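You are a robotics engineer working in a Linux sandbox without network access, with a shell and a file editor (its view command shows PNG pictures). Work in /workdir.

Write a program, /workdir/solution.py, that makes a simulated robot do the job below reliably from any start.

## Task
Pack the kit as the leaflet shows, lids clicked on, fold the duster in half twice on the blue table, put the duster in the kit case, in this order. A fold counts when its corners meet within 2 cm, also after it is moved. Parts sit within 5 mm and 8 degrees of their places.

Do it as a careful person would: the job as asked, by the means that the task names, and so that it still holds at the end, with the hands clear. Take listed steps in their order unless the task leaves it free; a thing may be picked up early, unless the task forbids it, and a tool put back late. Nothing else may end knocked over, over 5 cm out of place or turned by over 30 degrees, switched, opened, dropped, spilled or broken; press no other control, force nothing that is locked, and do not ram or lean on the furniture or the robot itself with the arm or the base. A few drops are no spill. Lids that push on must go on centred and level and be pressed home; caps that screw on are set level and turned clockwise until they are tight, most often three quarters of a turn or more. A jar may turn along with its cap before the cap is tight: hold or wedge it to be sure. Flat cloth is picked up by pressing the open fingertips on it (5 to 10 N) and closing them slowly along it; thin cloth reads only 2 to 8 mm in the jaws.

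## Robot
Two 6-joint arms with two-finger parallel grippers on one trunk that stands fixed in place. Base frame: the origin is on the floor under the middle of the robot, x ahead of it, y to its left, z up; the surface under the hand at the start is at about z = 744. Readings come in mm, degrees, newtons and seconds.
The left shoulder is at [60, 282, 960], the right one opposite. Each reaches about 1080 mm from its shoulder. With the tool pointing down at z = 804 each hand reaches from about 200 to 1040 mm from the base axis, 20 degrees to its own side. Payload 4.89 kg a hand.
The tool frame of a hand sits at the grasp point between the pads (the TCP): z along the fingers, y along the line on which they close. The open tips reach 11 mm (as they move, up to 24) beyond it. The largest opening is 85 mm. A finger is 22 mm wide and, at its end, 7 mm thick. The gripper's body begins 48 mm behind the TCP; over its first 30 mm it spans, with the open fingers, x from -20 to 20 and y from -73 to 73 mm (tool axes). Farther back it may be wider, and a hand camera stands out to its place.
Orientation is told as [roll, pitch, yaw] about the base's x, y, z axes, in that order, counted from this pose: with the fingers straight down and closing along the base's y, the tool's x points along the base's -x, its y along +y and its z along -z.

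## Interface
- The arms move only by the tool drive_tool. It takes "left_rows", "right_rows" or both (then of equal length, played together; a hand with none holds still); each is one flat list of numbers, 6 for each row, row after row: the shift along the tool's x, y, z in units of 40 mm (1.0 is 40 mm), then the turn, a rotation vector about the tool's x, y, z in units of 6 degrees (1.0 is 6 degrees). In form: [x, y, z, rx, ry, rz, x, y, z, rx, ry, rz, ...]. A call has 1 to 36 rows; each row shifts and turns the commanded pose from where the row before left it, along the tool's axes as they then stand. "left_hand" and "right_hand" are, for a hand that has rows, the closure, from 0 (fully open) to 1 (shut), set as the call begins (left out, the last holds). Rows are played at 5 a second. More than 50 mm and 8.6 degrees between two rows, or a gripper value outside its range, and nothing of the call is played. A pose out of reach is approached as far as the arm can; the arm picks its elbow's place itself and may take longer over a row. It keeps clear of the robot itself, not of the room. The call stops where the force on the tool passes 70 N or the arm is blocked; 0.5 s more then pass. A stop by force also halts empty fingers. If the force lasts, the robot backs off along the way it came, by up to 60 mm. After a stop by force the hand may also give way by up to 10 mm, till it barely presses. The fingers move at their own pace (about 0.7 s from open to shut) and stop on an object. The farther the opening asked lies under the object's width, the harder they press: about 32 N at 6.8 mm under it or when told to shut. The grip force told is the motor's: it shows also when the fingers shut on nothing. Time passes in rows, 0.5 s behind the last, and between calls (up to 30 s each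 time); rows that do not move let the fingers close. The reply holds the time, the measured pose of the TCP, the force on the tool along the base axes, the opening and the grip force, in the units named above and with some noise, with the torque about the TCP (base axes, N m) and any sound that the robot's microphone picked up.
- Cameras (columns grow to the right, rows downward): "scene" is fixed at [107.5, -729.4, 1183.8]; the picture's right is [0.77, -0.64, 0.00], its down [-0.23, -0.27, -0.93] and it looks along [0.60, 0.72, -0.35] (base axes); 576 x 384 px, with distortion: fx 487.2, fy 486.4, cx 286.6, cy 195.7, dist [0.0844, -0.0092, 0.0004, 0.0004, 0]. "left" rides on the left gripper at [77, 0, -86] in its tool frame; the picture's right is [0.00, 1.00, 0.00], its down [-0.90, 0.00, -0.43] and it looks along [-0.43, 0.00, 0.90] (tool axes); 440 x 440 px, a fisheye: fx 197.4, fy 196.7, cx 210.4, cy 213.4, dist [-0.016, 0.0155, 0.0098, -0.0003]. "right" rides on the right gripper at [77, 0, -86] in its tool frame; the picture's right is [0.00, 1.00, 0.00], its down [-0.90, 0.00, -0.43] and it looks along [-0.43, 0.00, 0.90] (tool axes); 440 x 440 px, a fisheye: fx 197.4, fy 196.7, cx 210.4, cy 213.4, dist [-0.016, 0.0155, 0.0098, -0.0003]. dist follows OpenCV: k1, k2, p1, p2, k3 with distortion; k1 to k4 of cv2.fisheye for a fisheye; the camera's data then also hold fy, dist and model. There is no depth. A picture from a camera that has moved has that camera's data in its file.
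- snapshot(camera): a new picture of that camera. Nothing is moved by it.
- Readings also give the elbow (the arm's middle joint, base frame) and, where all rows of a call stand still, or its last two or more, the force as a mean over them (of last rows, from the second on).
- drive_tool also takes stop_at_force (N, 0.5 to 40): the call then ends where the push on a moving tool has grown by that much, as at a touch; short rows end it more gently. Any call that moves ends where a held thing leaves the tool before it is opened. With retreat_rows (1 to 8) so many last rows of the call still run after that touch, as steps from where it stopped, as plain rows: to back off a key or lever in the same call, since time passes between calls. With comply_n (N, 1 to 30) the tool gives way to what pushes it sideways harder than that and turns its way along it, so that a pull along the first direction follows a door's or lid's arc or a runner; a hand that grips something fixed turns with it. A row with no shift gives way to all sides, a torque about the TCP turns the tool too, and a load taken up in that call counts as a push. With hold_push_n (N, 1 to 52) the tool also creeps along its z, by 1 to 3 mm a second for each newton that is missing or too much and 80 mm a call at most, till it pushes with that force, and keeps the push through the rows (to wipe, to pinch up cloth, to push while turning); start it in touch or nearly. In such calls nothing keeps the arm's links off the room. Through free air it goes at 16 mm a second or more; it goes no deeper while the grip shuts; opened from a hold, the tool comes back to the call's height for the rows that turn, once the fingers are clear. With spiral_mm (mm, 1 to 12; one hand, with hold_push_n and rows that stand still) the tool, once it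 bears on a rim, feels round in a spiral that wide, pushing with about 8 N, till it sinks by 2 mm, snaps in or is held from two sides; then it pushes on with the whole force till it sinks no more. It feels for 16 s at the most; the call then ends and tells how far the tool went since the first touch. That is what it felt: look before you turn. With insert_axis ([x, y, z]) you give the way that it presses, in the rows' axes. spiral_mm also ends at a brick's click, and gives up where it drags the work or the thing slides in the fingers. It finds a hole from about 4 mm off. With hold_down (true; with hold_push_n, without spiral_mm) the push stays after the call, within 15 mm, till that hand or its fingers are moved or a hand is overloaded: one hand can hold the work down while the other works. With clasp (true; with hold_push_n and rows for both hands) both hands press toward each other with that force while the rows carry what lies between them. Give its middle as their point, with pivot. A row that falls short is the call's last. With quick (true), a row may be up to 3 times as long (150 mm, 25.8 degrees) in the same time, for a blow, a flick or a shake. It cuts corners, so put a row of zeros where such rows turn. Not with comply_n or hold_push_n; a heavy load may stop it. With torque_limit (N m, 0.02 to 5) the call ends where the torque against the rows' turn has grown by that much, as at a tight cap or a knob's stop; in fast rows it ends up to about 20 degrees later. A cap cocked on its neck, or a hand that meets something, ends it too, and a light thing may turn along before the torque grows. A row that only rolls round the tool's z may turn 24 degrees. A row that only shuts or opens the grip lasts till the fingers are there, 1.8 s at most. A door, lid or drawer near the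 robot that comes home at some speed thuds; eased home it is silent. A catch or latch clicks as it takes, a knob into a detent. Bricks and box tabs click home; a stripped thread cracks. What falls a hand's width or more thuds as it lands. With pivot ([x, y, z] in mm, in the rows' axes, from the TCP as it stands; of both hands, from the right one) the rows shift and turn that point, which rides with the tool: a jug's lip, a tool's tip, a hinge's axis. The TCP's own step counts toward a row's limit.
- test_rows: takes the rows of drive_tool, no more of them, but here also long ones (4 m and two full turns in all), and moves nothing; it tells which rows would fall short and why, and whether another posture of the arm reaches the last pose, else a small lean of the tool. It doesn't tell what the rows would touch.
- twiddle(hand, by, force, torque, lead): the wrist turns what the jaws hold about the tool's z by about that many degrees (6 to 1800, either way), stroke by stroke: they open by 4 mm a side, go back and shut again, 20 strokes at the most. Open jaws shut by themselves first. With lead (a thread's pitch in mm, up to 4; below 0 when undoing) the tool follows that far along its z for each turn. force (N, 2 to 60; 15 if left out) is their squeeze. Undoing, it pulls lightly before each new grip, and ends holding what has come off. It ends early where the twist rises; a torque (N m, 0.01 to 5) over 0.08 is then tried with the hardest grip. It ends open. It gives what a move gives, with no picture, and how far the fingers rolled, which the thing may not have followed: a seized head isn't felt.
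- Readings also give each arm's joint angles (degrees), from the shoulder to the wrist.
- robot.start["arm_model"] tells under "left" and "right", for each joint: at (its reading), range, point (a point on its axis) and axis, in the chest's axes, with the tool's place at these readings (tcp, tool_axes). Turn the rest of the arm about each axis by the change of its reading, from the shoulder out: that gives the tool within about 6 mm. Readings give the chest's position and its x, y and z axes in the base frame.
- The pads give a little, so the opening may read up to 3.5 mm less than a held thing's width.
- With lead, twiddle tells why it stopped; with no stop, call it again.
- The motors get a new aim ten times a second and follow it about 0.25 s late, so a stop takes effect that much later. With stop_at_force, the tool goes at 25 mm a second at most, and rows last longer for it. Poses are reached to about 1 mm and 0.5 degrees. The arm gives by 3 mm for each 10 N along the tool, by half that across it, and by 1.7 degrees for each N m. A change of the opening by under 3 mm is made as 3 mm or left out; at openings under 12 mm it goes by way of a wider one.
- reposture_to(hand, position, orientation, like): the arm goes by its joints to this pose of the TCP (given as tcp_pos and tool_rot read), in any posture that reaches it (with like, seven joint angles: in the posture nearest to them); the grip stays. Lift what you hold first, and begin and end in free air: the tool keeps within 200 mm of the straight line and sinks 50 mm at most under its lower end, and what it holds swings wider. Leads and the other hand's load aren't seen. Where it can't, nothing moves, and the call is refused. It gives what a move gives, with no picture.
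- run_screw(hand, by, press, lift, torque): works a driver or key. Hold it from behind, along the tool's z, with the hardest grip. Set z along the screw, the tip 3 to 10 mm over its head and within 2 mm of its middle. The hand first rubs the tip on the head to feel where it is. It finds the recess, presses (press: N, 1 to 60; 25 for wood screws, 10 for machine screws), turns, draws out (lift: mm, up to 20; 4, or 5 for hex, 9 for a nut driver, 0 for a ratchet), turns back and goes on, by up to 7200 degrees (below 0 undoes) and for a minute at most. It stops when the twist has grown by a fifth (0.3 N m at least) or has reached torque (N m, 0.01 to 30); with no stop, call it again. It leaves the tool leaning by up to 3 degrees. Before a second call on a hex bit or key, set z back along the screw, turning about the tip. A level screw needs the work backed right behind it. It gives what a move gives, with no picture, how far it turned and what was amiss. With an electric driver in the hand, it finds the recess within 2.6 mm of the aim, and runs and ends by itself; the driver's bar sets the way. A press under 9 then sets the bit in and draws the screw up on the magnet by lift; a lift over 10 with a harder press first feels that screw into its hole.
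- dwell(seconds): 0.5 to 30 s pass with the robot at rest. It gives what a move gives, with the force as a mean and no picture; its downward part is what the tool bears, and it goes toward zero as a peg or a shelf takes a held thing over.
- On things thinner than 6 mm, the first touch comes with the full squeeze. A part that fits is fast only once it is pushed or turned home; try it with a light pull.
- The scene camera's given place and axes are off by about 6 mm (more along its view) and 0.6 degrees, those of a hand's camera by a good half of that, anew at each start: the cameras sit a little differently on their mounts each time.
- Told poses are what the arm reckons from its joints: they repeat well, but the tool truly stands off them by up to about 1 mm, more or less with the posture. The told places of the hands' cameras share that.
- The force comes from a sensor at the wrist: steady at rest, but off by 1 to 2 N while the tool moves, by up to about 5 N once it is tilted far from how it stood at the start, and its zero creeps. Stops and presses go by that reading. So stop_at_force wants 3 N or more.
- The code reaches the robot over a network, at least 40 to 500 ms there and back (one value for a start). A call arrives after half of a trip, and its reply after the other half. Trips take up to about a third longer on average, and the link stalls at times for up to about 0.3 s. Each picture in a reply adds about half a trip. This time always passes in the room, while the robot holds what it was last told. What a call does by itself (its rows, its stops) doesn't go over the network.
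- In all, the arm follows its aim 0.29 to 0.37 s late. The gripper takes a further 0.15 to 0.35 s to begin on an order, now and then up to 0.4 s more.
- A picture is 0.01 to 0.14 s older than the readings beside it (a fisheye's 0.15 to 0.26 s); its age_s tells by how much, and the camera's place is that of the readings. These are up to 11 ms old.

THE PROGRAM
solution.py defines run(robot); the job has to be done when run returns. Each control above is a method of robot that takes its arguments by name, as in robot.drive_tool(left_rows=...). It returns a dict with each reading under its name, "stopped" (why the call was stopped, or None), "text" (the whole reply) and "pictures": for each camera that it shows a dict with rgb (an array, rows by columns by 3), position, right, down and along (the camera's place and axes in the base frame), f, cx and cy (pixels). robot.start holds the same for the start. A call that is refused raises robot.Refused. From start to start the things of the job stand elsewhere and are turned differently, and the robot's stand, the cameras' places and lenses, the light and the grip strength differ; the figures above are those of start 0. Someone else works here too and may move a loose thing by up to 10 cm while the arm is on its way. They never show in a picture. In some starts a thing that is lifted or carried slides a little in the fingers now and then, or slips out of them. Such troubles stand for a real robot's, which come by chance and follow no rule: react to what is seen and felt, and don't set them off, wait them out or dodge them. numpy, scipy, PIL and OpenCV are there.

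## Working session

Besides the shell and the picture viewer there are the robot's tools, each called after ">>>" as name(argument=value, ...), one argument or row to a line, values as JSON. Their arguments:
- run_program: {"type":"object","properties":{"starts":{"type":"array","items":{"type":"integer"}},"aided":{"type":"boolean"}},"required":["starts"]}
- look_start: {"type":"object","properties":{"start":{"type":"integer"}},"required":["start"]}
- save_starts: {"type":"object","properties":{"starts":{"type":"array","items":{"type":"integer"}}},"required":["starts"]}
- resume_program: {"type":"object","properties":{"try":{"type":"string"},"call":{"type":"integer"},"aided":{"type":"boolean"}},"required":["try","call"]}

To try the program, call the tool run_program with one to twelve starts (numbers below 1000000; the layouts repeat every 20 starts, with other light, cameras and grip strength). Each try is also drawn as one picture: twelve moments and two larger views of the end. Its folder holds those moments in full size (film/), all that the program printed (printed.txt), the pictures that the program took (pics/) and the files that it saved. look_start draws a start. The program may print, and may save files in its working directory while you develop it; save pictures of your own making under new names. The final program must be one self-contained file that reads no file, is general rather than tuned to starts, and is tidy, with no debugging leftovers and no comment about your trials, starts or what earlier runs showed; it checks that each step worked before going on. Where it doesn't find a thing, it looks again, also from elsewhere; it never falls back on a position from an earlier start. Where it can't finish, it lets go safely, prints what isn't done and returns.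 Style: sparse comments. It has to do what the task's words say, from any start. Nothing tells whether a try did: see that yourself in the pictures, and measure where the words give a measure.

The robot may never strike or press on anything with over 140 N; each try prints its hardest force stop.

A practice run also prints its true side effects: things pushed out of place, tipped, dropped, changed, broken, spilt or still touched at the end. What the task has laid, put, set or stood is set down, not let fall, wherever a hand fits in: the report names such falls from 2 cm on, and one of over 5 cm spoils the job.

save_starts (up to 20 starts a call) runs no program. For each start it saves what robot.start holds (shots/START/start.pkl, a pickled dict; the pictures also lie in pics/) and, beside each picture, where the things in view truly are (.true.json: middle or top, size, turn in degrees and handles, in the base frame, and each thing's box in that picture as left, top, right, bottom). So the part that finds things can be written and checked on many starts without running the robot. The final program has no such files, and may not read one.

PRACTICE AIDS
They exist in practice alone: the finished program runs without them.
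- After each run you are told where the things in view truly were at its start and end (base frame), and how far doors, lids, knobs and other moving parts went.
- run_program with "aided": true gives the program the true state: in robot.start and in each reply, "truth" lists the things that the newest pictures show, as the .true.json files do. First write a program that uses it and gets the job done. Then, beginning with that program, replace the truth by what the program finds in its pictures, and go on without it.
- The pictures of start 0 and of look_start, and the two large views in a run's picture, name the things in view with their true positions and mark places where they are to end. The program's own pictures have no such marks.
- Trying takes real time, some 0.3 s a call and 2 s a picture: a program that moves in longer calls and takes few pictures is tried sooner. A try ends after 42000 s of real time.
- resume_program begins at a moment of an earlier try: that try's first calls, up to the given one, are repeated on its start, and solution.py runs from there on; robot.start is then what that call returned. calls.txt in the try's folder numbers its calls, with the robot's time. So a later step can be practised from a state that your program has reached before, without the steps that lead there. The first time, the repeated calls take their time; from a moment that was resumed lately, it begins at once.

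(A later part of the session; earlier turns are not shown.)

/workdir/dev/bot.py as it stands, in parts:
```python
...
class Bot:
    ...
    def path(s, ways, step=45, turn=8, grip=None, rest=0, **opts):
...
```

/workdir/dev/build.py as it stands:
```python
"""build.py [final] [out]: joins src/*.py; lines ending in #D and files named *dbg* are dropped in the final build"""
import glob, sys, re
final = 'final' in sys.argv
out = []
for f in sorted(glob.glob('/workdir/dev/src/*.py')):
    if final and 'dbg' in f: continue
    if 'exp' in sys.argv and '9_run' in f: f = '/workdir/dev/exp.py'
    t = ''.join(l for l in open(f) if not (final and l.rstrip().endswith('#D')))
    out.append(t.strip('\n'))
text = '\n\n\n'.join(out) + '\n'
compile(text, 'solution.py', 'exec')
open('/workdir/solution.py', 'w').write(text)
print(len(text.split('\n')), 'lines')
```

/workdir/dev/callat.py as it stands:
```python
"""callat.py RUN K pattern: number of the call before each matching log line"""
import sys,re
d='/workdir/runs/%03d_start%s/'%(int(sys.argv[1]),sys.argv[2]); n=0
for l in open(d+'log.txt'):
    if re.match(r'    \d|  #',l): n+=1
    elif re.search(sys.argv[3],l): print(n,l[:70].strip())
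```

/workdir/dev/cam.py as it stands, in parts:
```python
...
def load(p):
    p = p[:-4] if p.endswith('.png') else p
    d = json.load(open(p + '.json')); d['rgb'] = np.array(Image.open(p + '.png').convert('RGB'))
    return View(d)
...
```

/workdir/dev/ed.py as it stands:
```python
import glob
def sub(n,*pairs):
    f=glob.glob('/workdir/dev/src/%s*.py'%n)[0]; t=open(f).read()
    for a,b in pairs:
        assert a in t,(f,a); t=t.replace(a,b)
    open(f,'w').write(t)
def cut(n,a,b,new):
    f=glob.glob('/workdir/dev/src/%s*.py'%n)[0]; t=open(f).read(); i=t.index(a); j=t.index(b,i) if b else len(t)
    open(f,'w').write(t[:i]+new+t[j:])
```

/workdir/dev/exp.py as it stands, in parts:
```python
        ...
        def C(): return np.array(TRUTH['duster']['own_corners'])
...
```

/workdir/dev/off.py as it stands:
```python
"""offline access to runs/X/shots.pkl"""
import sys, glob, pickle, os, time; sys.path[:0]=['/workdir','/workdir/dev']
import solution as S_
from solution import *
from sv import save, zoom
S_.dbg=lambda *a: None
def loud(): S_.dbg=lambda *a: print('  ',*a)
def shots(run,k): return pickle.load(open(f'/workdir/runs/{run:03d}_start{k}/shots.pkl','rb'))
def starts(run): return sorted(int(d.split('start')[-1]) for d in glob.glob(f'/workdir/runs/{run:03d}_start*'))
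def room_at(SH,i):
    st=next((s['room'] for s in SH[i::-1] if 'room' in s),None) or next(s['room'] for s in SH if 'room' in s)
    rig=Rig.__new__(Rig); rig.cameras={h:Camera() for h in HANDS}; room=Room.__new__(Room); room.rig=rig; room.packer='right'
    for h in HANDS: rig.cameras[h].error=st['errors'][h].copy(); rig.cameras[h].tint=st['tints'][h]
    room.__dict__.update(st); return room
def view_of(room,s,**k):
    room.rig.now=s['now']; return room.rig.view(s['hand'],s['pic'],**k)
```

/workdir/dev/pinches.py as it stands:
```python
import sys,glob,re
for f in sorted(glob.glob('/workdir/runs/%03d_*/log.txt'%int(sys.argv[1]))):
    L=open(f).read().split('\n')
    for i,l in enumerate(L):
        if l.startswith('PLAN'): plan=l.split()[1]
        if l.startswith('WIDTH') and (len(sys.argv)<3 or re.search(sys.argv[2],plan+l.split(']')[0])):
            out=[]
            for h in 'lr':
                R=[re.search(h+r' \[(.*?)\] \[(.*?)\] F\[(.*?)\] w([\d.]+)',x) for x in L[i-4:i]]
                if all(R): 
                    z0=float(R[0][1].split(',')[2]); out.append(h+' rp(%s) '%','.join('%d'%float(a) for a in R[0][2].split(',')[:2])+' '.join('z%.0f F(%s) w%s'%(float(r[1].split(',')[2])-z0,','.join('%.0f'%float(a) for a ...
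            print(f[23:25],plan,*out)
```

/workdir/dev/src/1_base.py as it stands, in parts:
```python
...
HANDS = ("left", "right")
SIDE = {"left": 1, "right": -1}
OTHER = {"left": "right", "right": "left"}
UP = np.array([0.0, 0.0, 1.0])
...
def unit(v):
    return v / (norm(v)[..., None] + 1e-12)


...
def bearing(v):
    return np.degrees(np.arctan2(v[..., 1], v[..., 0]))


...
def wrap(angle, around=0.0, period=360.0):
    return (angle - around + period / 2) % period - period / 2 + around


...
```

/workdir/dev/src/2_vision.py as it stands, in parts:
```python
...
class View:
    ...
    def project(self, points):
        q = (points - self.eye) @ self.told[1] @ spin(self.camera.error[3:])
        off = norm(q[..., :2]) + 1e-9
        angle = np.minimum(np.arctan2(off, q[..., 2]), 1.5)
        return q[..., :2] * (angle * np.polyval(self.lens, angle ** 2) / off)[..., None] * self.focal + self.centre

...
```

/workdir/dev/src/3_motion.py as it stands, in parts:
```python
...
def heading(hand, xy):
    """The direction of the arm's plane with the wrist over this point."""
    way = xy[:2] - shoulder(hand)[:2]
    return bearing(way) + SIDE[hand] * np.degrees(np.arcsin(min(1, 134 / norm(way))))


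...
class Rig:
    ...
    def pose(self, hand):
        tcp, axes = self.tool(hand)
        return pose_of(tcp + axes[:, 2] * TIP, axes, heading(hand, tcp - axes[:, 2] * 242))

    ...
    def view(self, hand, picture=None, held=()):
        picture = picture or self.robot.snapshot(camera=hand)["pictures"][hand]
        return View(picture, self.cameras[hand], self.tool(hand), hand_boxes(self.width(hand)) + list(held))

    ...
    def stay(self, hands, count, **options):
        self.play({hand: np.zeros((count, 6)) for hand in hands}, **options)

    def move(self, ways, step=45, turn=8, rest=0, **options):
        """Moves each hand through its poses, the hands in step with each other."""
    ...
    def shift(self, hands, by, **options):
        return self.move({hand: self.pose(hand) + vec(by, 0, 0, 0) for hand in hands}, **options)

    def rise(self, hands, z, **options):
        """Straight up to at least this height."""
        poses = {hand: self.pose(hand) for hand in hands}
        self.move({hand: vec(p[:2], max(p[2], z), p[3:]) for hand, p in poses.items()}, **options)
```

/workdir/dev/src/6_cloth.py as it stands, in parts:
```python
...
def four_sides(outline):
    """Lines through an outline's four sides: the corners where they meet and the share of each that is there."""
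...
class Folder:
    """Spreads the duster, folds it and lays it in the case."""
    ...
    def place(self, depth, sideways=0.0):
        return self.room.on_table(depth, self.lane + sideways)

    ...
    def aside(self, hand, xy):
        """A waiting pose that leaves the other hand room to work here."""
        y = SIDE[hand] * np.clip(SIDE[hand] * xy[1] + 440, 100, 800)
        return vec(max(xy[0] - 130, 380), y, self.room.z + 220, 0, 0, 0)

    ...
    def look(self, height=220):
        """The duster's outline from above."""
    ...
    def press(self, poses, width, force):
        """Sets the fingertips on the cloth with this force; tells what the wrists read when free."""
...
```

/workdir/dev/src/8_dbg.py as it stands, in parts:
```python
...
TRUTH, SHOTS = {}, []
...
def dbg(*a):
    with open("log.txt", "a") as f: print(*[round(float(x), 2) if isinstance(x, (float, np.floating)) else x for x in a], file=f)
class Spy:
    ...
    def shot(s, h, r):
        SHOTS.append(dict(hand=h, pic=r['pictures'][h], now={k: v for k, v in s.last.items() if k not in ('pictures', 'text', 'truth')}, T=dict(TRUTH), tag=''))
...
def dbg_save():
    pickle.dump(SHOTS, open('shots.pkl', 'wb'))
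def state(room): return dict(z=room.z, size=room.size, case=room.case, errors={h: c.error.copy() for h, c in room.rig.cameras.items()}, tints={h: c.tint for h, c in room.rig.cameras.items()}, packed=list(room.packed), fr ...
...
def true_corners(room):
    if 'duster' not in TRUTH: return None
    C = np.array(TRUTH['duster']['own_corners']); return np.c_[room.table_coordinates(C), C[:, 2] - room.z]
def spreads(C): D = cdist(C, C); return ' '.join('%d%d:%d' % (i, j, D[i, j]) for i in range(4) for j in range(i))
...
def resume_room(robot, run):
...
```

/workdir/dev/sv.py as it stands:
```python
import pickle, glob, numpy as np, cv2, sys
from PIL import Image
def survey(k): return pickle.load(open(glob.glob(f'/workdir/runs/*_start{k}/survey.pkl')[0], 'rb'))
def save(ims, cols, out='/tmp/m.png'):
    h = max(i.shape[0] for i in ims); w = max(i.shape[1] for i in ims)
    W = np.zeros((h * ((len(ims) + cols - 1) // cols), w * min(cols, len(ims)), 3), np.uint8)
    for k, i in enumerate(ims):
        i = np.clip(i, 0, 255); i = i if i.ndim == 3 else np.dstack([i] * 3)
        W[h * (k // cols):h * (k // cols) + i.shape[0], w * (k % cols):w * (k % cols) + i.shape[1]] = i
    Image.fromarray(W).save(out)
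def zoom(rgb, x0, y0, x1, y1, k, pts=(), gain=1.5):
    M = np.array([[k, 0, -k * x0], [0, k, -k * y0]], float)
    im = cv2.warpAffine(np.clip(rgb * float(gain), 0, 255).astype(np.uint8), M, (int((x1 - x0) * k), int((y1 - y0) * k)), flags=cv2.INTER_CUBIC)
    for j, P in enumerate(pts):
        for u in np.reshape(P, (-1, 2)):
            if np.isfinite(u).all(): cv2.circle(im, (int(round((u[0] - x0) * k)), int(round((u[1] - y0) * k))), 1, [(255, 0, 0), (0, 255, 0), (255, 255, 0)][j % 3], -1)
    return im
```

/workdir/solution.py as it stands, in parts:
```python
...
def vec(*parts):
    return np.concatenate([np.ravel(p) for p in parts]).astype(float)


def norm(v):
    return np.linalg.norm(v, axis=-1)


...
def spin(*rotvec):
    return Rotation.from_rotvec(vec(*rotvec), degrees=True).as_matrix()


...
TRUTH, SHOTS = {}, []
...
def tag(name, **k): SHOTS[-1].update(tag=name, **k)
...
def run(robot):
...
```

>>> resume_program(
  try="027_start53",
  call=299,
  aided=true,
)

```text
start 53: the program crashed; ended at 700 s after 0 calls; force stops 0; side effects: none; picture: runs/029_start53/film.png
truly, at the start (base frame, mm): kit case middle [697.0, -186.0, 757.0], turned -16.0 degrees; cleaner bottle middle [605.0, 537.0, 790.0], turned -17.0 degrees; suede brush middle [515.0, 393.0, 761.0], turned -120.0 degrees; brown cream jar middle [582.0, 606.0, 764.0], turned -148.0 degrees; black cream jar middle [580.0, 238.0, 764.0], turned -26.0 degrees; bottle cap middle [510.0, 133.0, 756.0], turned -77.0 degrees; brown jar lid middle [670.0, 192.0, 751.0], turned -172.0 degrees; black jar lid middle [493.0, 64.0, 751.0], turned -125.0 degrees; duster middle [752.0, 364.0, 769.0], its own corners [[684.0, 423.0, 751.0], [744.0, 366.0, 746.0],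 [701.0, 311.0, 762.0], [799.0, 465.0, 746.0]], 24% lying open; blue table top [764.0, 85.0, 745.0], turned -87.0 degrees; kit case top [685.0, -229.0, 749.0], turned -16.0 degrees
truly, at the end (base frame, mm): kit case middle [696.0, -186.0, 757.0], turned -16.0 degrees; cleaner bottle middle [627.0, -69.0, 799.0], turned -79.0 degrees; suede brush middle [813.0, -121.0, 770.0], turned -16.0 degrees; brown cream jar middle [686.0, -87.0, 774.0], turned -106.0 degrees; black cream jar middle [751.0, -103.0, 774.0], turned -64.0 degrees; bottle cap middle [627.0, -69.0, 838.0], turned -135.0 degrees; brown jar lid middle [686.0, -87.0, 791.0], turned 130.0 degrees; black jar lid middle [751.0, -103.0, 791.0], turned 175.0 degrees; duster middle [623.0, 156.0, 747.0], its own corners [[755.0, 312.0, 746.0], [487.0, 275.0, 759.0], [488.0, 2.0, 746.0], [766.0, 22.0, 746.0]], 96% lying open; blue table top [764.0, 85.0, 745.0], turned -87.0 degrees; kit case top [684.0, -228.0, 749.0], turned -16.0 degrees; kit leaflet middle [999.0, -103.0, 889.0], turned -90.0 degrees
Traceback (most recent call last):
  File "solution.py", line 1400, in run
    robot = Spy(robot)
  File "solution.py", line 1316, in __init__
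    for h in HANDS: s.shot(h, robot.start)
                    ~~~~~~^^^^^^^^^^^^^^^^
  File "solution.py", line 1320, in shot
    SHOTS.append(dict(hand=h, pic=r['pictures'][h], now={k: v for k, v in s.last.items() if k not in ('pictures', 'text', 'truth')}, T=dict(TRUTH), tag=''))
                                  ~~~~~~~~~~~~~^^^
KeyError: 'left'
```

```bash
cd /workdir/dev && python3 - <<'E'
from ed import *
sub(8,("        for h in HANDS: s.shot(h, robot.start)\n","        if all(h in (robot.start.get('pictures') or {}) for h in HANDS):\n            for h in HANDS: s.shot(h, robot.start)\n        else: s.start = s.last = robot.dwell(seconds=0.5)\n"))
E
python3 build.py exp
```

```text
1431 lines
```

>>> resume_program(
  try="027_start54",
  call=238,
  aided=true,
)

```text
start 54: the program crashed; ended at 525 s after 1 calls; force stops 0; side effects: none; picture: runs/030_start54/film.png
truly, at the start (base frame, mm): kit case middle [701.0, -441.0, 748.0], turned 106.0 degrees; cleaner bottle middle [572.0, 152.0, 782.0], turned 91.0 degrees; suede brush middle [468.0, 249.0, 752.0], turned -121.0 degrees; brown cream jar middle [578.0, -37.0, 756.0], turned -69.0 degrees; black cream jar middle [667.0, -61.0, 756.0], turned -167.0 degrees; bottle cap middle [607.0, 343.0, 747.0], turned -115.0 degrees; brown jar lid middle [587.0, -176.0, 742.0], turned 144.0 degrees; black jar lid middle [474.0, 27.0, 742.0], turned 68.0 degrees; duster middle [766.0, 168.0, 757.0], its own corners [[677.0, 182.0, 751.0], [719.0, 156.0, 737.0], [766.0, 93.0, 749.0], [795.0, 256.0, 737.0]], 22% lying open; blue table top [768.0, -133.0, 736.0], turned -89.0 degrees; kit case top [744.0, -428.0, 740.0], turned 106.0 degrees
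truly, at the end (base frame, mm): kit case middle [701.0, -441.0, 748.0], turned 106.0 degrees; cleaner bottle middle [636.0, -565.0, 792.0], turned -21.0 degrees; suede brush middle [579.0, -371.0, 762.0], turned -74.0 degrees; brown cream jar middle [618.0, -504.0, 765.0], turned -168.0 degrees; black cream jar middle [600.0, -436.0, 765.0], turned 99.0 degrees; bottle cap middle [636.0, -565.0, 832.0], turned 140.0 degrees; brown jar lid middle [618.0, -504.0, 783.0], turned 58.0 degrees; black jar lid middle [600.0, -436.0, 783.0], turned -41.0 degrees; duster middle [556.0, -1.0, 739.0], its own corners [[418.0, -148.0, 737.0], [691.0, -113.0, 737.0], [701.0, 150.0, 737.0], [423.0, 143.0, 737.0]], 95% lying open; blue table top [768.0, -133.0, 736.0], turned -89.0 degrees; kit case top [745.0, -428.0, 740.0], turned 106.0 degrees
Traceback (most recent call last):
  File "solution.py", line 1404, in run
    room = resume_room(robot, 27); f = Folder(room); rig = room.rig; f.middle = f.place(170)
  File "solution.py", line 1398, in resume_room
    room.find_parts(vs); rig.now = robot.start; TRUTH.update(T); return room
    ~~~~~~~~~~~~~~~^^^^
  File "solution.py", line 689, in find_parts
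    dbg_parts(self, views)  #D
    ~~~~~~~~~^^^^^^^^^^^^^
  File "solution.py", line 1345, in dbg_parts
    tag('survey', room=state(room))
    ~~~^^^^^^^^^^^^^^^^^^^^^^^^^^^^
  File "solution.py", line 1340, in tag
    def tag(name, **k): SHOTS[-1].update(tag=name, **k)
                        ~~~~~^^^^
IndexError: list index out of range
```

>>> resume_program(
  try="027_start53",
  call=299,
  aided=true,
)

```text
start 53: the program crashed; ended at 701 s after 1 calls; force stops 0; side effects: none; picture: runs/031_start53/film.png
truly, at the start (base frame, mm): kit case middle [697.0, -186.0, 757.0], turned -16.0 degrees; cleaner bottle middle [605.0, 537.0, 790.0], turned -17.0 degrees; suede brush middle [515.0, 393.0, 761.0], turned -120.0 degrees; brown cream jar middle [582.0, 606.0, 764.0], turned -148.0 degrees; black cream jar middle [580.0, 238.0, 764.0], turned -26.0 degrees; bottle cap middle [510.0, 133.0, 756.0], turned -77.0 degrees; brown jar lid middle [670.0, 192.0, 751.0], turned -172.0 degrees; black jar lid middle [493.0, 64.0, 751.0], turned -125.0 degrees; duster middle [752.0, 364.0, 769.0], its own corners [[684.0, 423.0, 751.0], [744.0, 366.0, 746.0], [701.0, 311.0, 762.0], [799.0, 465.0, 746.0]], 24% lying open; blue table top [764.0, 85.0, 745.0], turned -87.0 degrees; kit case top [685.0, -229.0, 749.0], turned -16.0 degrees
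truly, at the end (base frame, mm): kit case middle [696.0, -186.0, 757.0], turned -16.0 degrees; cleaner bottle middle [627.0, -69.0, 799.0], turned -79.0 degrees; suede brush middle [813.0, -121.0, 770.0], turned -16.0 degrees; brown cream jar middle [686.0, -87.0, 774.0], turned -106.0 degrees; black cream jar middle [751.0, -103.0, 774.0], turned -64.0 degrees; bottle cap middle [627.0, -69.0, 838.0], turned -135.0 degrees; brown jar lid middle [686.0, -87.0, 791.0], turned 130.0 degrees; black jar lid middle [751.0, -103.0, 791.0], turned 175.0 degrees; duster middle [623.0, 156.0, 747.0], its own corners [[755.0, 312.0, 746.0], [487.0, 275.0, 759.0], [488.0, 2.0, 746.0], [766.0, 22.0, 746.0]], 96% lying open; blue table top [764.0, 85.0, 745.0], turned -87.0 degrees; kit case top [684.0, -228.0, 749.0], turned -16.0 degrees; kit leaflet middle [999.0, -103.0, 889.0], turned -90.0 degrees
Traceback (most recent call last):
  File "solution.py", line 1404, in run
    room = resume_room(robot, 27); f = Folder(room); rig = room.rig; f.middle = f.place(170)
  File "solution.py", line 1398, in resume_room
    room.find_parts(vs); rig.now = robot.start; TRUTH.update(T); return room
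    ~~~~~~~~~~~~~~~^^^^
  File "solution.py", line 689, in find_parts
    dbg_parts(self, views)  #D
    ~~~~~~~~~^^^^^^^^^^^^^
  File "solution.py", line 1345, in dbg_parts
    tag('survey', room=state(room))
    ~~~^^^^^^^^^^^^^^^^^^^^^^^^^^^^
  File "solution.py", line 1340, in tag
    def tag(name, **k): SHOTS[-1].update(tag=name, **k)
                        ~~~~~^^^^
IndexError: list index out of range
```

```bash
cd /workdir/dev && python3 - <<'E'
from ed import *
sub(8,("def tag(name, **k): SHOTS[-1].update(tag=name, **k)","def tag(name, **k): SHOTS and SHOTS[-1].update(tag=name, **k)"))
E
cat > dry.py <<'E'
"""dry.py RUN K SHEET.. : runs solution.run on a kinematic stand-in that replays the given 'sheet' pictures (catches exceptions only)"""
import sys, os; sys.path[:0]=['/workdir']
import solution as S; from solution import *
run_,k=int(sys.argv[1]),int(sys.argv[2]); SH=pickle.load(open('/workdir/runs/%03d_start%d/shots.pkl'%(run_,k),'rb'))
sheets=[s for s in SH if s['tag']=='sheet']; seq=[sheets[int(a)] for a in sys.argv[3:]]
d='/tmp/dry_start%d'%k; os.makedirs(d,exist_ok=True); os.chdir(d); open('log.txt','w')
class Fake:
    Refused=RuntimeError
    def __init__(s): s.start=s.r=dict(seq[0]['now'],text='',stopped=None); s.cur=seq[0]
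    def dwell(s,**k): return s.r
    def snapshot(s,camera):
        if sys._getframe(3).f_code.co_name=='look' and seq: s.cur=seq.pop(0)
        return dict(pictures={camera:s.cur['pic']},truth=list(s.cur['T'].values()))
    def drive_tool(s,**k):
        r=s.r=dict(s.r,stopped=None,text=''); touch='stop_at_force' in k
        for h in HANDS:
            if h+'_rows' not in k: continue
            rows=np.reshape(k[h+'_rows'],(-1,6)); assert len(rows)<=36 and norm(rows[:,:3]).max()<1.25*(1+2*k.get('quick',0)) and norm(rows[:,3:]).max()<1.433*(1+2*k.get('quick',0)),rows
            p=vec(r[h+'_tcp_pos']); F=np.diag([-1.,1,-1]); R=Rotation.from_euler('xyz',r[h+'_tool_rot'],degrees=True).as_matrix()@F
            for q in rows[:6 if touch else None]: p=p+R@q[:3]*40; R=R@spin(q[3:]*6)
            r[h+'_tcp_pos']=p.round(1).tolist(); r[h+'_tool_rot']=Rotation.from_matrix(R@F).as_euler('xyz',degrees=True).round(1).tolist()
            if h+'_hand' in k: r[h+'_gripper_width']=max(85*(1-k[h+'_hand']),3.5)
            r[h+'_force']=r[h+'_mean force']=[0,0,k.get('hold_push_n',0)]
        r['time']+=len(rows)/5+.8
        if touch: r.update(stopped='touch',text='as was asked')
        return r
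S.run(Fake()); os.system('grep -c . log.txt; grep TROUBLE log.txt | head -5; grep -E "^    [0-9]" log.txt | tail -1 | cut -c1-20')
E
python3 build.py exp; python3 dry.py 27 54 12; python3 dry.py 27 53 7
```

```text
1431 lines
44
    591.8 right_han=
44
    770.1 right_han=
```

>>> resume_program(
  try="027_start54",
  call=238,
  aided=true,
)

```text
start 54: the program ran to its end; ended at 592 s after 39 calls; force stops 0; side effects: none; picture: runs/032_start54/film.png
truly, at the start (base frame, mm): kit case middle [701.0, -441.0, 748.0], turned 106.0 degrees; cleaner bottle middle [572.0, 152.0, 782.0], turned 91.0 degrees; suede brush middle [468.0, 249.0, 752.0], turned -121.0 degrees; brown cream jar middle [578.0, -37.0, 756.0], turned -69.0 degrees; black cream jar middle [667.0, -61.0, 756.0], turned -167.0 degrees; bottle cap middle [607.0, 343.0, 747.0], turned -115.0 degrees; brown jar lid middle [587.0, -176.0, 742.0], turned 144.0 degrees; black jar lid middle [474.0, 27.0, 742.0], turned 68.0 degrees; duster middle [766.0, 168.0, 757.0], its own corners [[677.0, 182.0, 751.0], [719.0, 156.0, 737.0], [766.0, 93.0, 749.0], [795.0, 256.0, 737.0]], 22% lying open; blue table top [768.0, -133.0, 736.0], turned -89.0 degrees; kit case top [744.0, -428.0, 740.0], turned 106.0 degrees
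truly, at the end (base frame, mm): kit case middle [701.0, -441.0, 748.0], turned 106.0 degrees; cleaner bottle middle [636.0, -565.0, 792.0], turned -21.0 degrees; suede brush middle [579.0, -371.0, 762.0], turned -74.0 degrees; brown cream jar middle [618.0, -504.0, 765.0], turned -168.0 degrees; black cream jar middle [600.0, -436.0, 765.0], turned 99.0 degrees; bottle cap middle [636.0, -565.0, 832.0], turned 140.0 degrees; brown jar lid middle [618.0, -504.0, 783.0], turned 58.0 degrees; black jar lid middle [600.0, -436.0, 783.0], turned -41.0 degrees; duster middle [603.0, -42.0, 738.0], its own corners [[469.0, -184.0, 737.0], [745.0, -167.0, 737.0], [744.0, 99.0, 737.0], [459.0, 106.0, 737.0]], 93% lying open; blue table top [768.0, -133.0, 736.0], turned -89.0 degrees; kit case top [745.0, -428.0, 740.0], turned 106.0 degrees
```

>>> resume_program(
  try="027_start53",
  call=299,
  aided=true,
)

```text
start 53: the program ran to its end; ended at 767 s after 39 calls; force stops 0; side effects: none; picture: runs/033_start53/film.png
truly, at the start (base frame, mm): kit case middle [697.0, -186.0, 757.0], turned -16.0 degrees; cleaner bottle middle [605.0, 537.0, 790.0], turned -17.0 degrees; suede brush middle [515.0, 393.0, 761.0], turned -120.0 degrees; brown cream jar middle [582.0, 606.0, 764.0], turned -148.0 degrees; black cream jar middle [580.0, 238.0, 764.0], turned -26.0 degrees; bottle cap middle [510.0, 133.0, 756.0], turned -77.0 degrees; brown jar lid middle [670.0, 192.0, 751.0], turned -172.0 degrees; black jar lid middle [493.0, 64.0, 751.0], turned -125.0 degrees; duster middle [752.0, 364.0, 769.0], its own corners [[684.0, 423.0, 751.0], [744.0, 366.0, 746.0], [701.0, 311.0, 762.0], [799.0, 465.0, 746.0]], 24% lying open; blue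 table top [764.0, 85.0, 745.0], turned -87.0 degrees; kit case top [685.0, -229.0, 749.0], turned -16.0 degrees
truly, at the end (base frame, mm): kit case middle [696.0, -186.0, 757.0], turned -16.0 degrees; cleaner bottle middle [627.0, -69.0, 799.0], turned -79.0 degrees; suede brush middle [813.0, -121.0, 770.0], turned -16.0 degrees; brown cream jar middle [686.0, -87.0, 774.0], turned -106.0 degrees; black cream jar middle [751.0, -103.0, 774.0], turned -64.0 degrees; bottle cap middle [627.0, -69.0, 838.0], turned -135.0 degrees; brown jar lid middle [686.0, -87.0, 791.0], turned 130.0 degrees; black jar lid middle [751.0, -103.0, 791.0], turned 175.0 degrees; duster middle [606.0, 168.0, 747.0], its own corners [[734.0, 319.0, 746.0], [457.0, 293.0, 762.0], [477.0, 27.0, 746.0], [756.0, 32.0, 746.0]], 93% lying open; blue table top [764.0, 85.0, 745.0], turned -87.0 degrees; kit case top [684.0, -228.0, 749.0], turned -16.0 degrees; kit leaflet middle [999.0, -103.0, 889.0], turned -90.0 degrees
```

```bash
cd /workdir/dev; grep -hE "CLOSE|SHAPE" ../runs/03[23]*/log.txt | cut -c1-170; cat > t9.py <<'E'
from off import *
ims=[]
for run,k in ((32,54),(33,53)):
    SH=shots(run,k)
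    for i,s in enumerate(SH):
      if s['tag']=='close':
        room=room_at(SH,i); v=view_of(room,s); C=np.array(s['T']['duster']['own_corners']); u=v.project(C[1])
        ims.append(zoom(v.rgb,u[0]-70,u[1]-70,u[0]+70,u[1]+70,2,[v.project(C)],1.2))
save(ims,6)
E
python3 t9.py
```

```text
CLOSE before [[11, -16, 3], [284, 15, 3], [298, 278, 3], [20, 275, 3]] 10:275 20:410 21:263 30:291 31:370 32:278
CLOSE B [[40, -49, 3], [321, -32, 3], [336, 240, 3], [46, 245, 3]] 10:281 20:414 21:273 30:294 31:390 32:290
CLOSE A [[61, -53, 3], [338, -40, 3], [340, 226, 3], [55, 237, 3]] 10:276 20:394 21:266 30:290 31:395 32:285
SHAPE 0 [282.45 280.15 283.75 291.65] [1.01 0.96 1.   0.94] [2.36 8.19 0.45 7.52] 1.0
CLOSE before [[365, 222, 1], [95, 200, 14], [81, -72, 1], [359, -68, 1]] 10:270 20:409 21:273 30:290 31:376 32:278
CLOSE B [[347, 245, 1], [68, 227, 14], [62, -50, 1], [342, -47, 1]] 10:280 20:410 21:277 30:292 31:387 32:279
CLOSE A [[344, 230, 1], [66, 220, 17], [71, -47, 1], [350, -58, 1]] 10:278 20:388 21:267 30:287 31:397 32:279
SHAPE 0 [278.46 291.02 285.3  275.53] [1.   0.9  1.02 1.03] [ 0.81 12.43  3.34  5.87] 1.0
```

View /tmp/m.png

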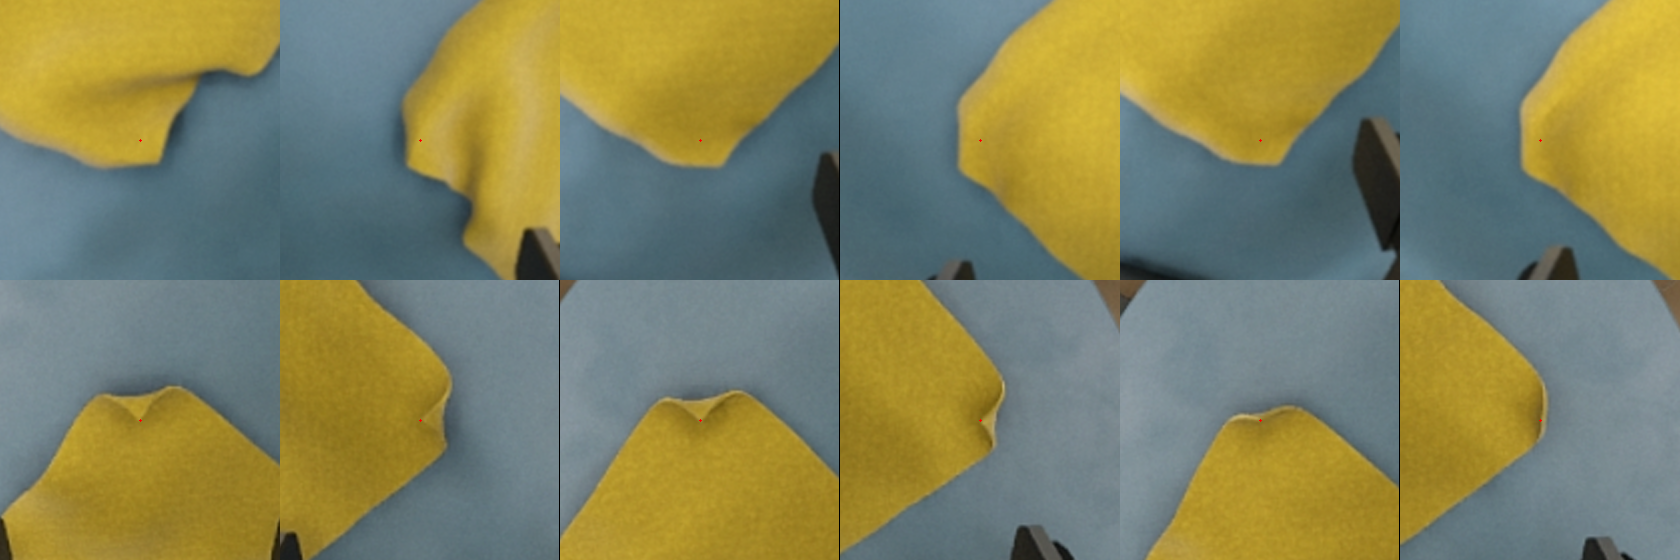

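```bash
cd /workdir/dev && grep -A12 "CLOSE B" ../runs/033*/log.txt | cut -c1-200 | tail -10; cat > exp.py <<'E'
def run(robot):
    robot = Spy(robot)
    try:
        room = resume_room(robot, 27); f = Folder(room); rig = room.rig; f.middle = f.place(170)
        def C(): return np.array(TRUTH['duster']['own_corners'])
        sheet = f.look(250); corners = four_sides(sheet.outline)[0]
        c = corners[norm(corners - C()[1, :2]).argmin()]; out = unit(c - sheet.middle)
        h = 'left' if out[1] > 0 else 'right'; o = OTHER[h]
        yaw = wrap(bearing(out), heading(h, c), 180)
        def close(name):
            rig.view(h); tag('close', room=state(room))
            T = true_corners(room); dbg('CLOSE', name, T.round().astype(int).tolist(), spreads(T))
        rig.move({o: f.aside(o, c), h: vec(c, room.z + 120, yaw, 0, 0)}, grip=0); close('before')
        for wait, force in ((0, 3), (5, 3), (20, 3), (0, 30), (10, 30)):
            tip = C()[3, :2] + out * 402
            # low pass that lays the flap outward, then press on its crease
            rig.move({h: [vec(tip - 60 * out, room.z + 30, yaw, 0, 0), vec(tip - 60 * out, room.z + 5, yaw, 0, 0)]}, step=15, grip=0)
            q = vec(sheet.middle - 90 * out, room.z, heading(o, sheet.middle) - 60 * SIDE[o], 0, 0)
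            if rig.pose(o)[2] > room.z + 30:
                rig.move({o: q + vec(0, 0, 50, 0, 0, 0)}, grip=0); f.press({o: q}, 0, 10); rig.stay([o], 3, hold_push_n=10, hold_down=True)
            rig.move({h: vec(tip - 17 * out, room.z + 5, yaw, 0, 0)}, step=6)
            rig.shift([h], -10 * UP, step=2, stop_at_force=3); rig.stay([h], 4, hold_push_n=force, hold_down=True)
            if wait: robot.dwell(seconds=wait)
            close('pressed')
            rig.rise([h], room.z + 50); rig.stay([h], 3, grip=85); close('after %d s %d N' % (wait, force))
        robot.dwell(seconds=15); close('later')
    finally:
        dbg_save()
E
python3 build.py exp; python3 dry.py 27 53 7
```

```text
    740.3 stop_at_f=3.00 r [688.3, 95.6, 769.9] [-0.2, -0.4, 96.0] F[0.0, 0.3, 0.2] w0.0 stopped in row 10 (right hand): the force on the tool changed by as much as was asked; the commanded pose now 
    741.8 hold_push=11.30 r [688.5, 95.8, 769.6] [-0.4, -0.4, 96.0] F[-0.5, -0.8, 10.9] w0.0
    743.2 l [528.3, 238.1, 785.5] [-0.2, -0.1, 48.4] F[0.3, -0.4, 0.6] w0.0
    745.6 stop_at_f=3.00 l [528.6, 238.2, 770.5] [-0.1, -0.1, 48.4] F[0.6, -0.4, 0.9] w0.0 stopped in row 9 (left hand): the force on the tool changed by as much as was asked; the commanded pose now l
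    747.1 hold_push=3.42 l [528.6, 238.2, 770.3] [-0.2, -0.1, 48.4] F[0.1, -0.2, 3.4] w0.0
    751.6 hold_push=3.00 l [462.9, 297.6, 770.9] [-0.4, -0.1, 48.4] F[2.7, -2.8, 2.6] w0.0
    752.7 l [462.4, 297.9, 838.3] [-0.2, -0.1, 48.4] F[0.5, -0.6, -0.2] w0.0 r [687.9, 95.6, 839.5] [-0.3, -0.4, 96.0] F[-0.1, 0.6, -0.9] w0.0
    756.0 r [380.3, -151.9, 989.2] [0.0, -0.4, -0.2] F[-0.1, 0.1, -0.5] w0.0
    759.3 left_hand=0.00 l [508.0, 253.2, 795.7] [0.1, 0.4, -46.9] F[-0.4, -0.2, 0.1] w85.1
  #5 left
1429 lines
67
    769.1 seconds=15
```

>>> resume_program(
  try="027_start53",
  call=299,
  aided=true,
)

```text
start 53: the program ran to its end; ended at 826 s after 55 calls; force stops 0; side effects: kit cloth is still touched; picture: runs/034_start53/film.png
truly, at the start (base frame, mm): kit case middle [697.0, -186.0, 757.0], turned -16.0 degrees; cleaner bottle middle [605.0, 537.0, 790.0], turned -17.0 degrees; suede brush middle [515.0, 393.0, 761.0], turned -120.0 degrees; brown cream jar middle [582.0, 606.0, 764.0], turned -148.0 degrees; black cream jar middle [580.0, 238.0, 764.0], turned -26.0 degrees; bottle cap middle [510.0, 133.0, 756.0], turned -77.0 degrees; brown jar lid middle [670.0, 192.0, 751.0], turned -172.0 degrees; black jar lid middle [493.0, 64.0, 751.0], turned -125.0 degrees; duster middle [752.0, 364.0, 769.0], its own corners [[684.0, 423.0, 751.0], [744.0, 366.0, 746.0], [701.0, 311.0, 762.0], [799.0, 465.0, 746.0]], 24% lying open; blue table top [764.0, 85.0, 745.0], turned -87.0 degrees; kit case top [685.0, -229.0, 749.0], turned -16.0 degrees
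truly, at the end (base frame, mm): kit case middle [696.0, -186.0, 757.0], turned -16.0 degrees; cleaner bottle middle [627.0, -69.0, 799.0], turned -79.0 degrees; brown cream jar middle [686.0, -87.0, 774.0], turned -106.0 degrees; black cream jar middle [751.0, -103.0, 774.0], turned -64.0 degrees; bottle cap middle [627.0, -69.0, 838.0], turned -135.0 degrees; brown jar lid middle [686.0, -87.0, 791.0], turned 130.0 degrees; duster middle [622.0, 157.0, 747.0], its own corners [[758.0, 316.0, 746.0], [471.0, 286.0, 761.0], [488.0, 2.0, 746.0], [767.0, 22.0, 746.0]], 98% lying open; blue table top [764.0, 85.0, 745.0], turned -87.0 degrees; kit leaflet middle [999.0, -103.0, 889.0], turned -90.0 degrees
```

```bash
cd /workdir/dev; grep -hE "CLOSE|SHAPE" ../runs/034*/log.txt | cut -c1-170; sed -i 's/((32,54),(33,53))/((34,53),)/' t9.py; python3 t9.py
```

```text
CLOSE before [[365, 222, 1], [95, 200, 14], [81, -72, 1], [359, -68, 1]] 10:270 20:409 21:273 30:290 31:376 32:278
CLOSE pressed [[366, 223, 1], [77, 217, 1], [81, -72, 1], [359, -68, 1]] 10:288 20:410 21:289 30:291 31:401 32:278
CLOSE after 0 s 3 N [[366, 223, 1], [85, 211, 16], [81, -72, 1], [359, -68, 1]] 10:281 20:410 21:283 30:291 31:391 32:278
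CLOSE pressed [[368, 225, 1], [75, 219, 9], [81, -72, 1], [359, -68, 1]] 10:292 20:413 21:291 30:293 31:404 32:278
CLOSE after 5 s 3 N [[368, 225, 1], [81, 213, 16], [81, -72, 1], [359, -68, 1]] 10:287 20:413 21:285 30:293 31:396 32:278
CLOSE pressed [[368, 226, 1], [74, 220, 9], [81, -72, 1], [360, -68, 1]] 10:294 20:414 21:292 30:294 31:405 32:279
CLOSE after 20 s 3 N [[368, 226, 1], [81, 213, 16], [81, -72, 1], [360, -68, 1]] 10:287 20:414 21:285 30:294 31:396 32:279
CLOSE pressed [[368, 226, 1], [76, 217, 9], [81, -72, 1], [360, -68, 1]] 10:292 20:414 21:289 30:294 31:403 32:279
CLOSE after 0 s 30 N [[368, 226, 1], [80, 213, 16], [81, -72, 1], [360, -68, 1]] 10:288 20:414 21:285 30:294 31:397 32:279
CLOSE pressed [[368, 226, 1], [76, 217, 9], [81, -72, 1], [360, -68, 1]] 10:292 20:414 21:289 30:294 31:403 32:279
CLOSE after 10 s 30 N [[368, 226, 1], [80, 212, 16], [81, -72, 1], [360, -68, 1]] 10:288 20:414 21:284 30:294 31:396 32:279
CLOSE later [[368, 226, 1], [80, 212, 16], [81, -72, 1], [360, -68, 1]] 10:288 20:414 21:284 30:294 31:396 32:279
```

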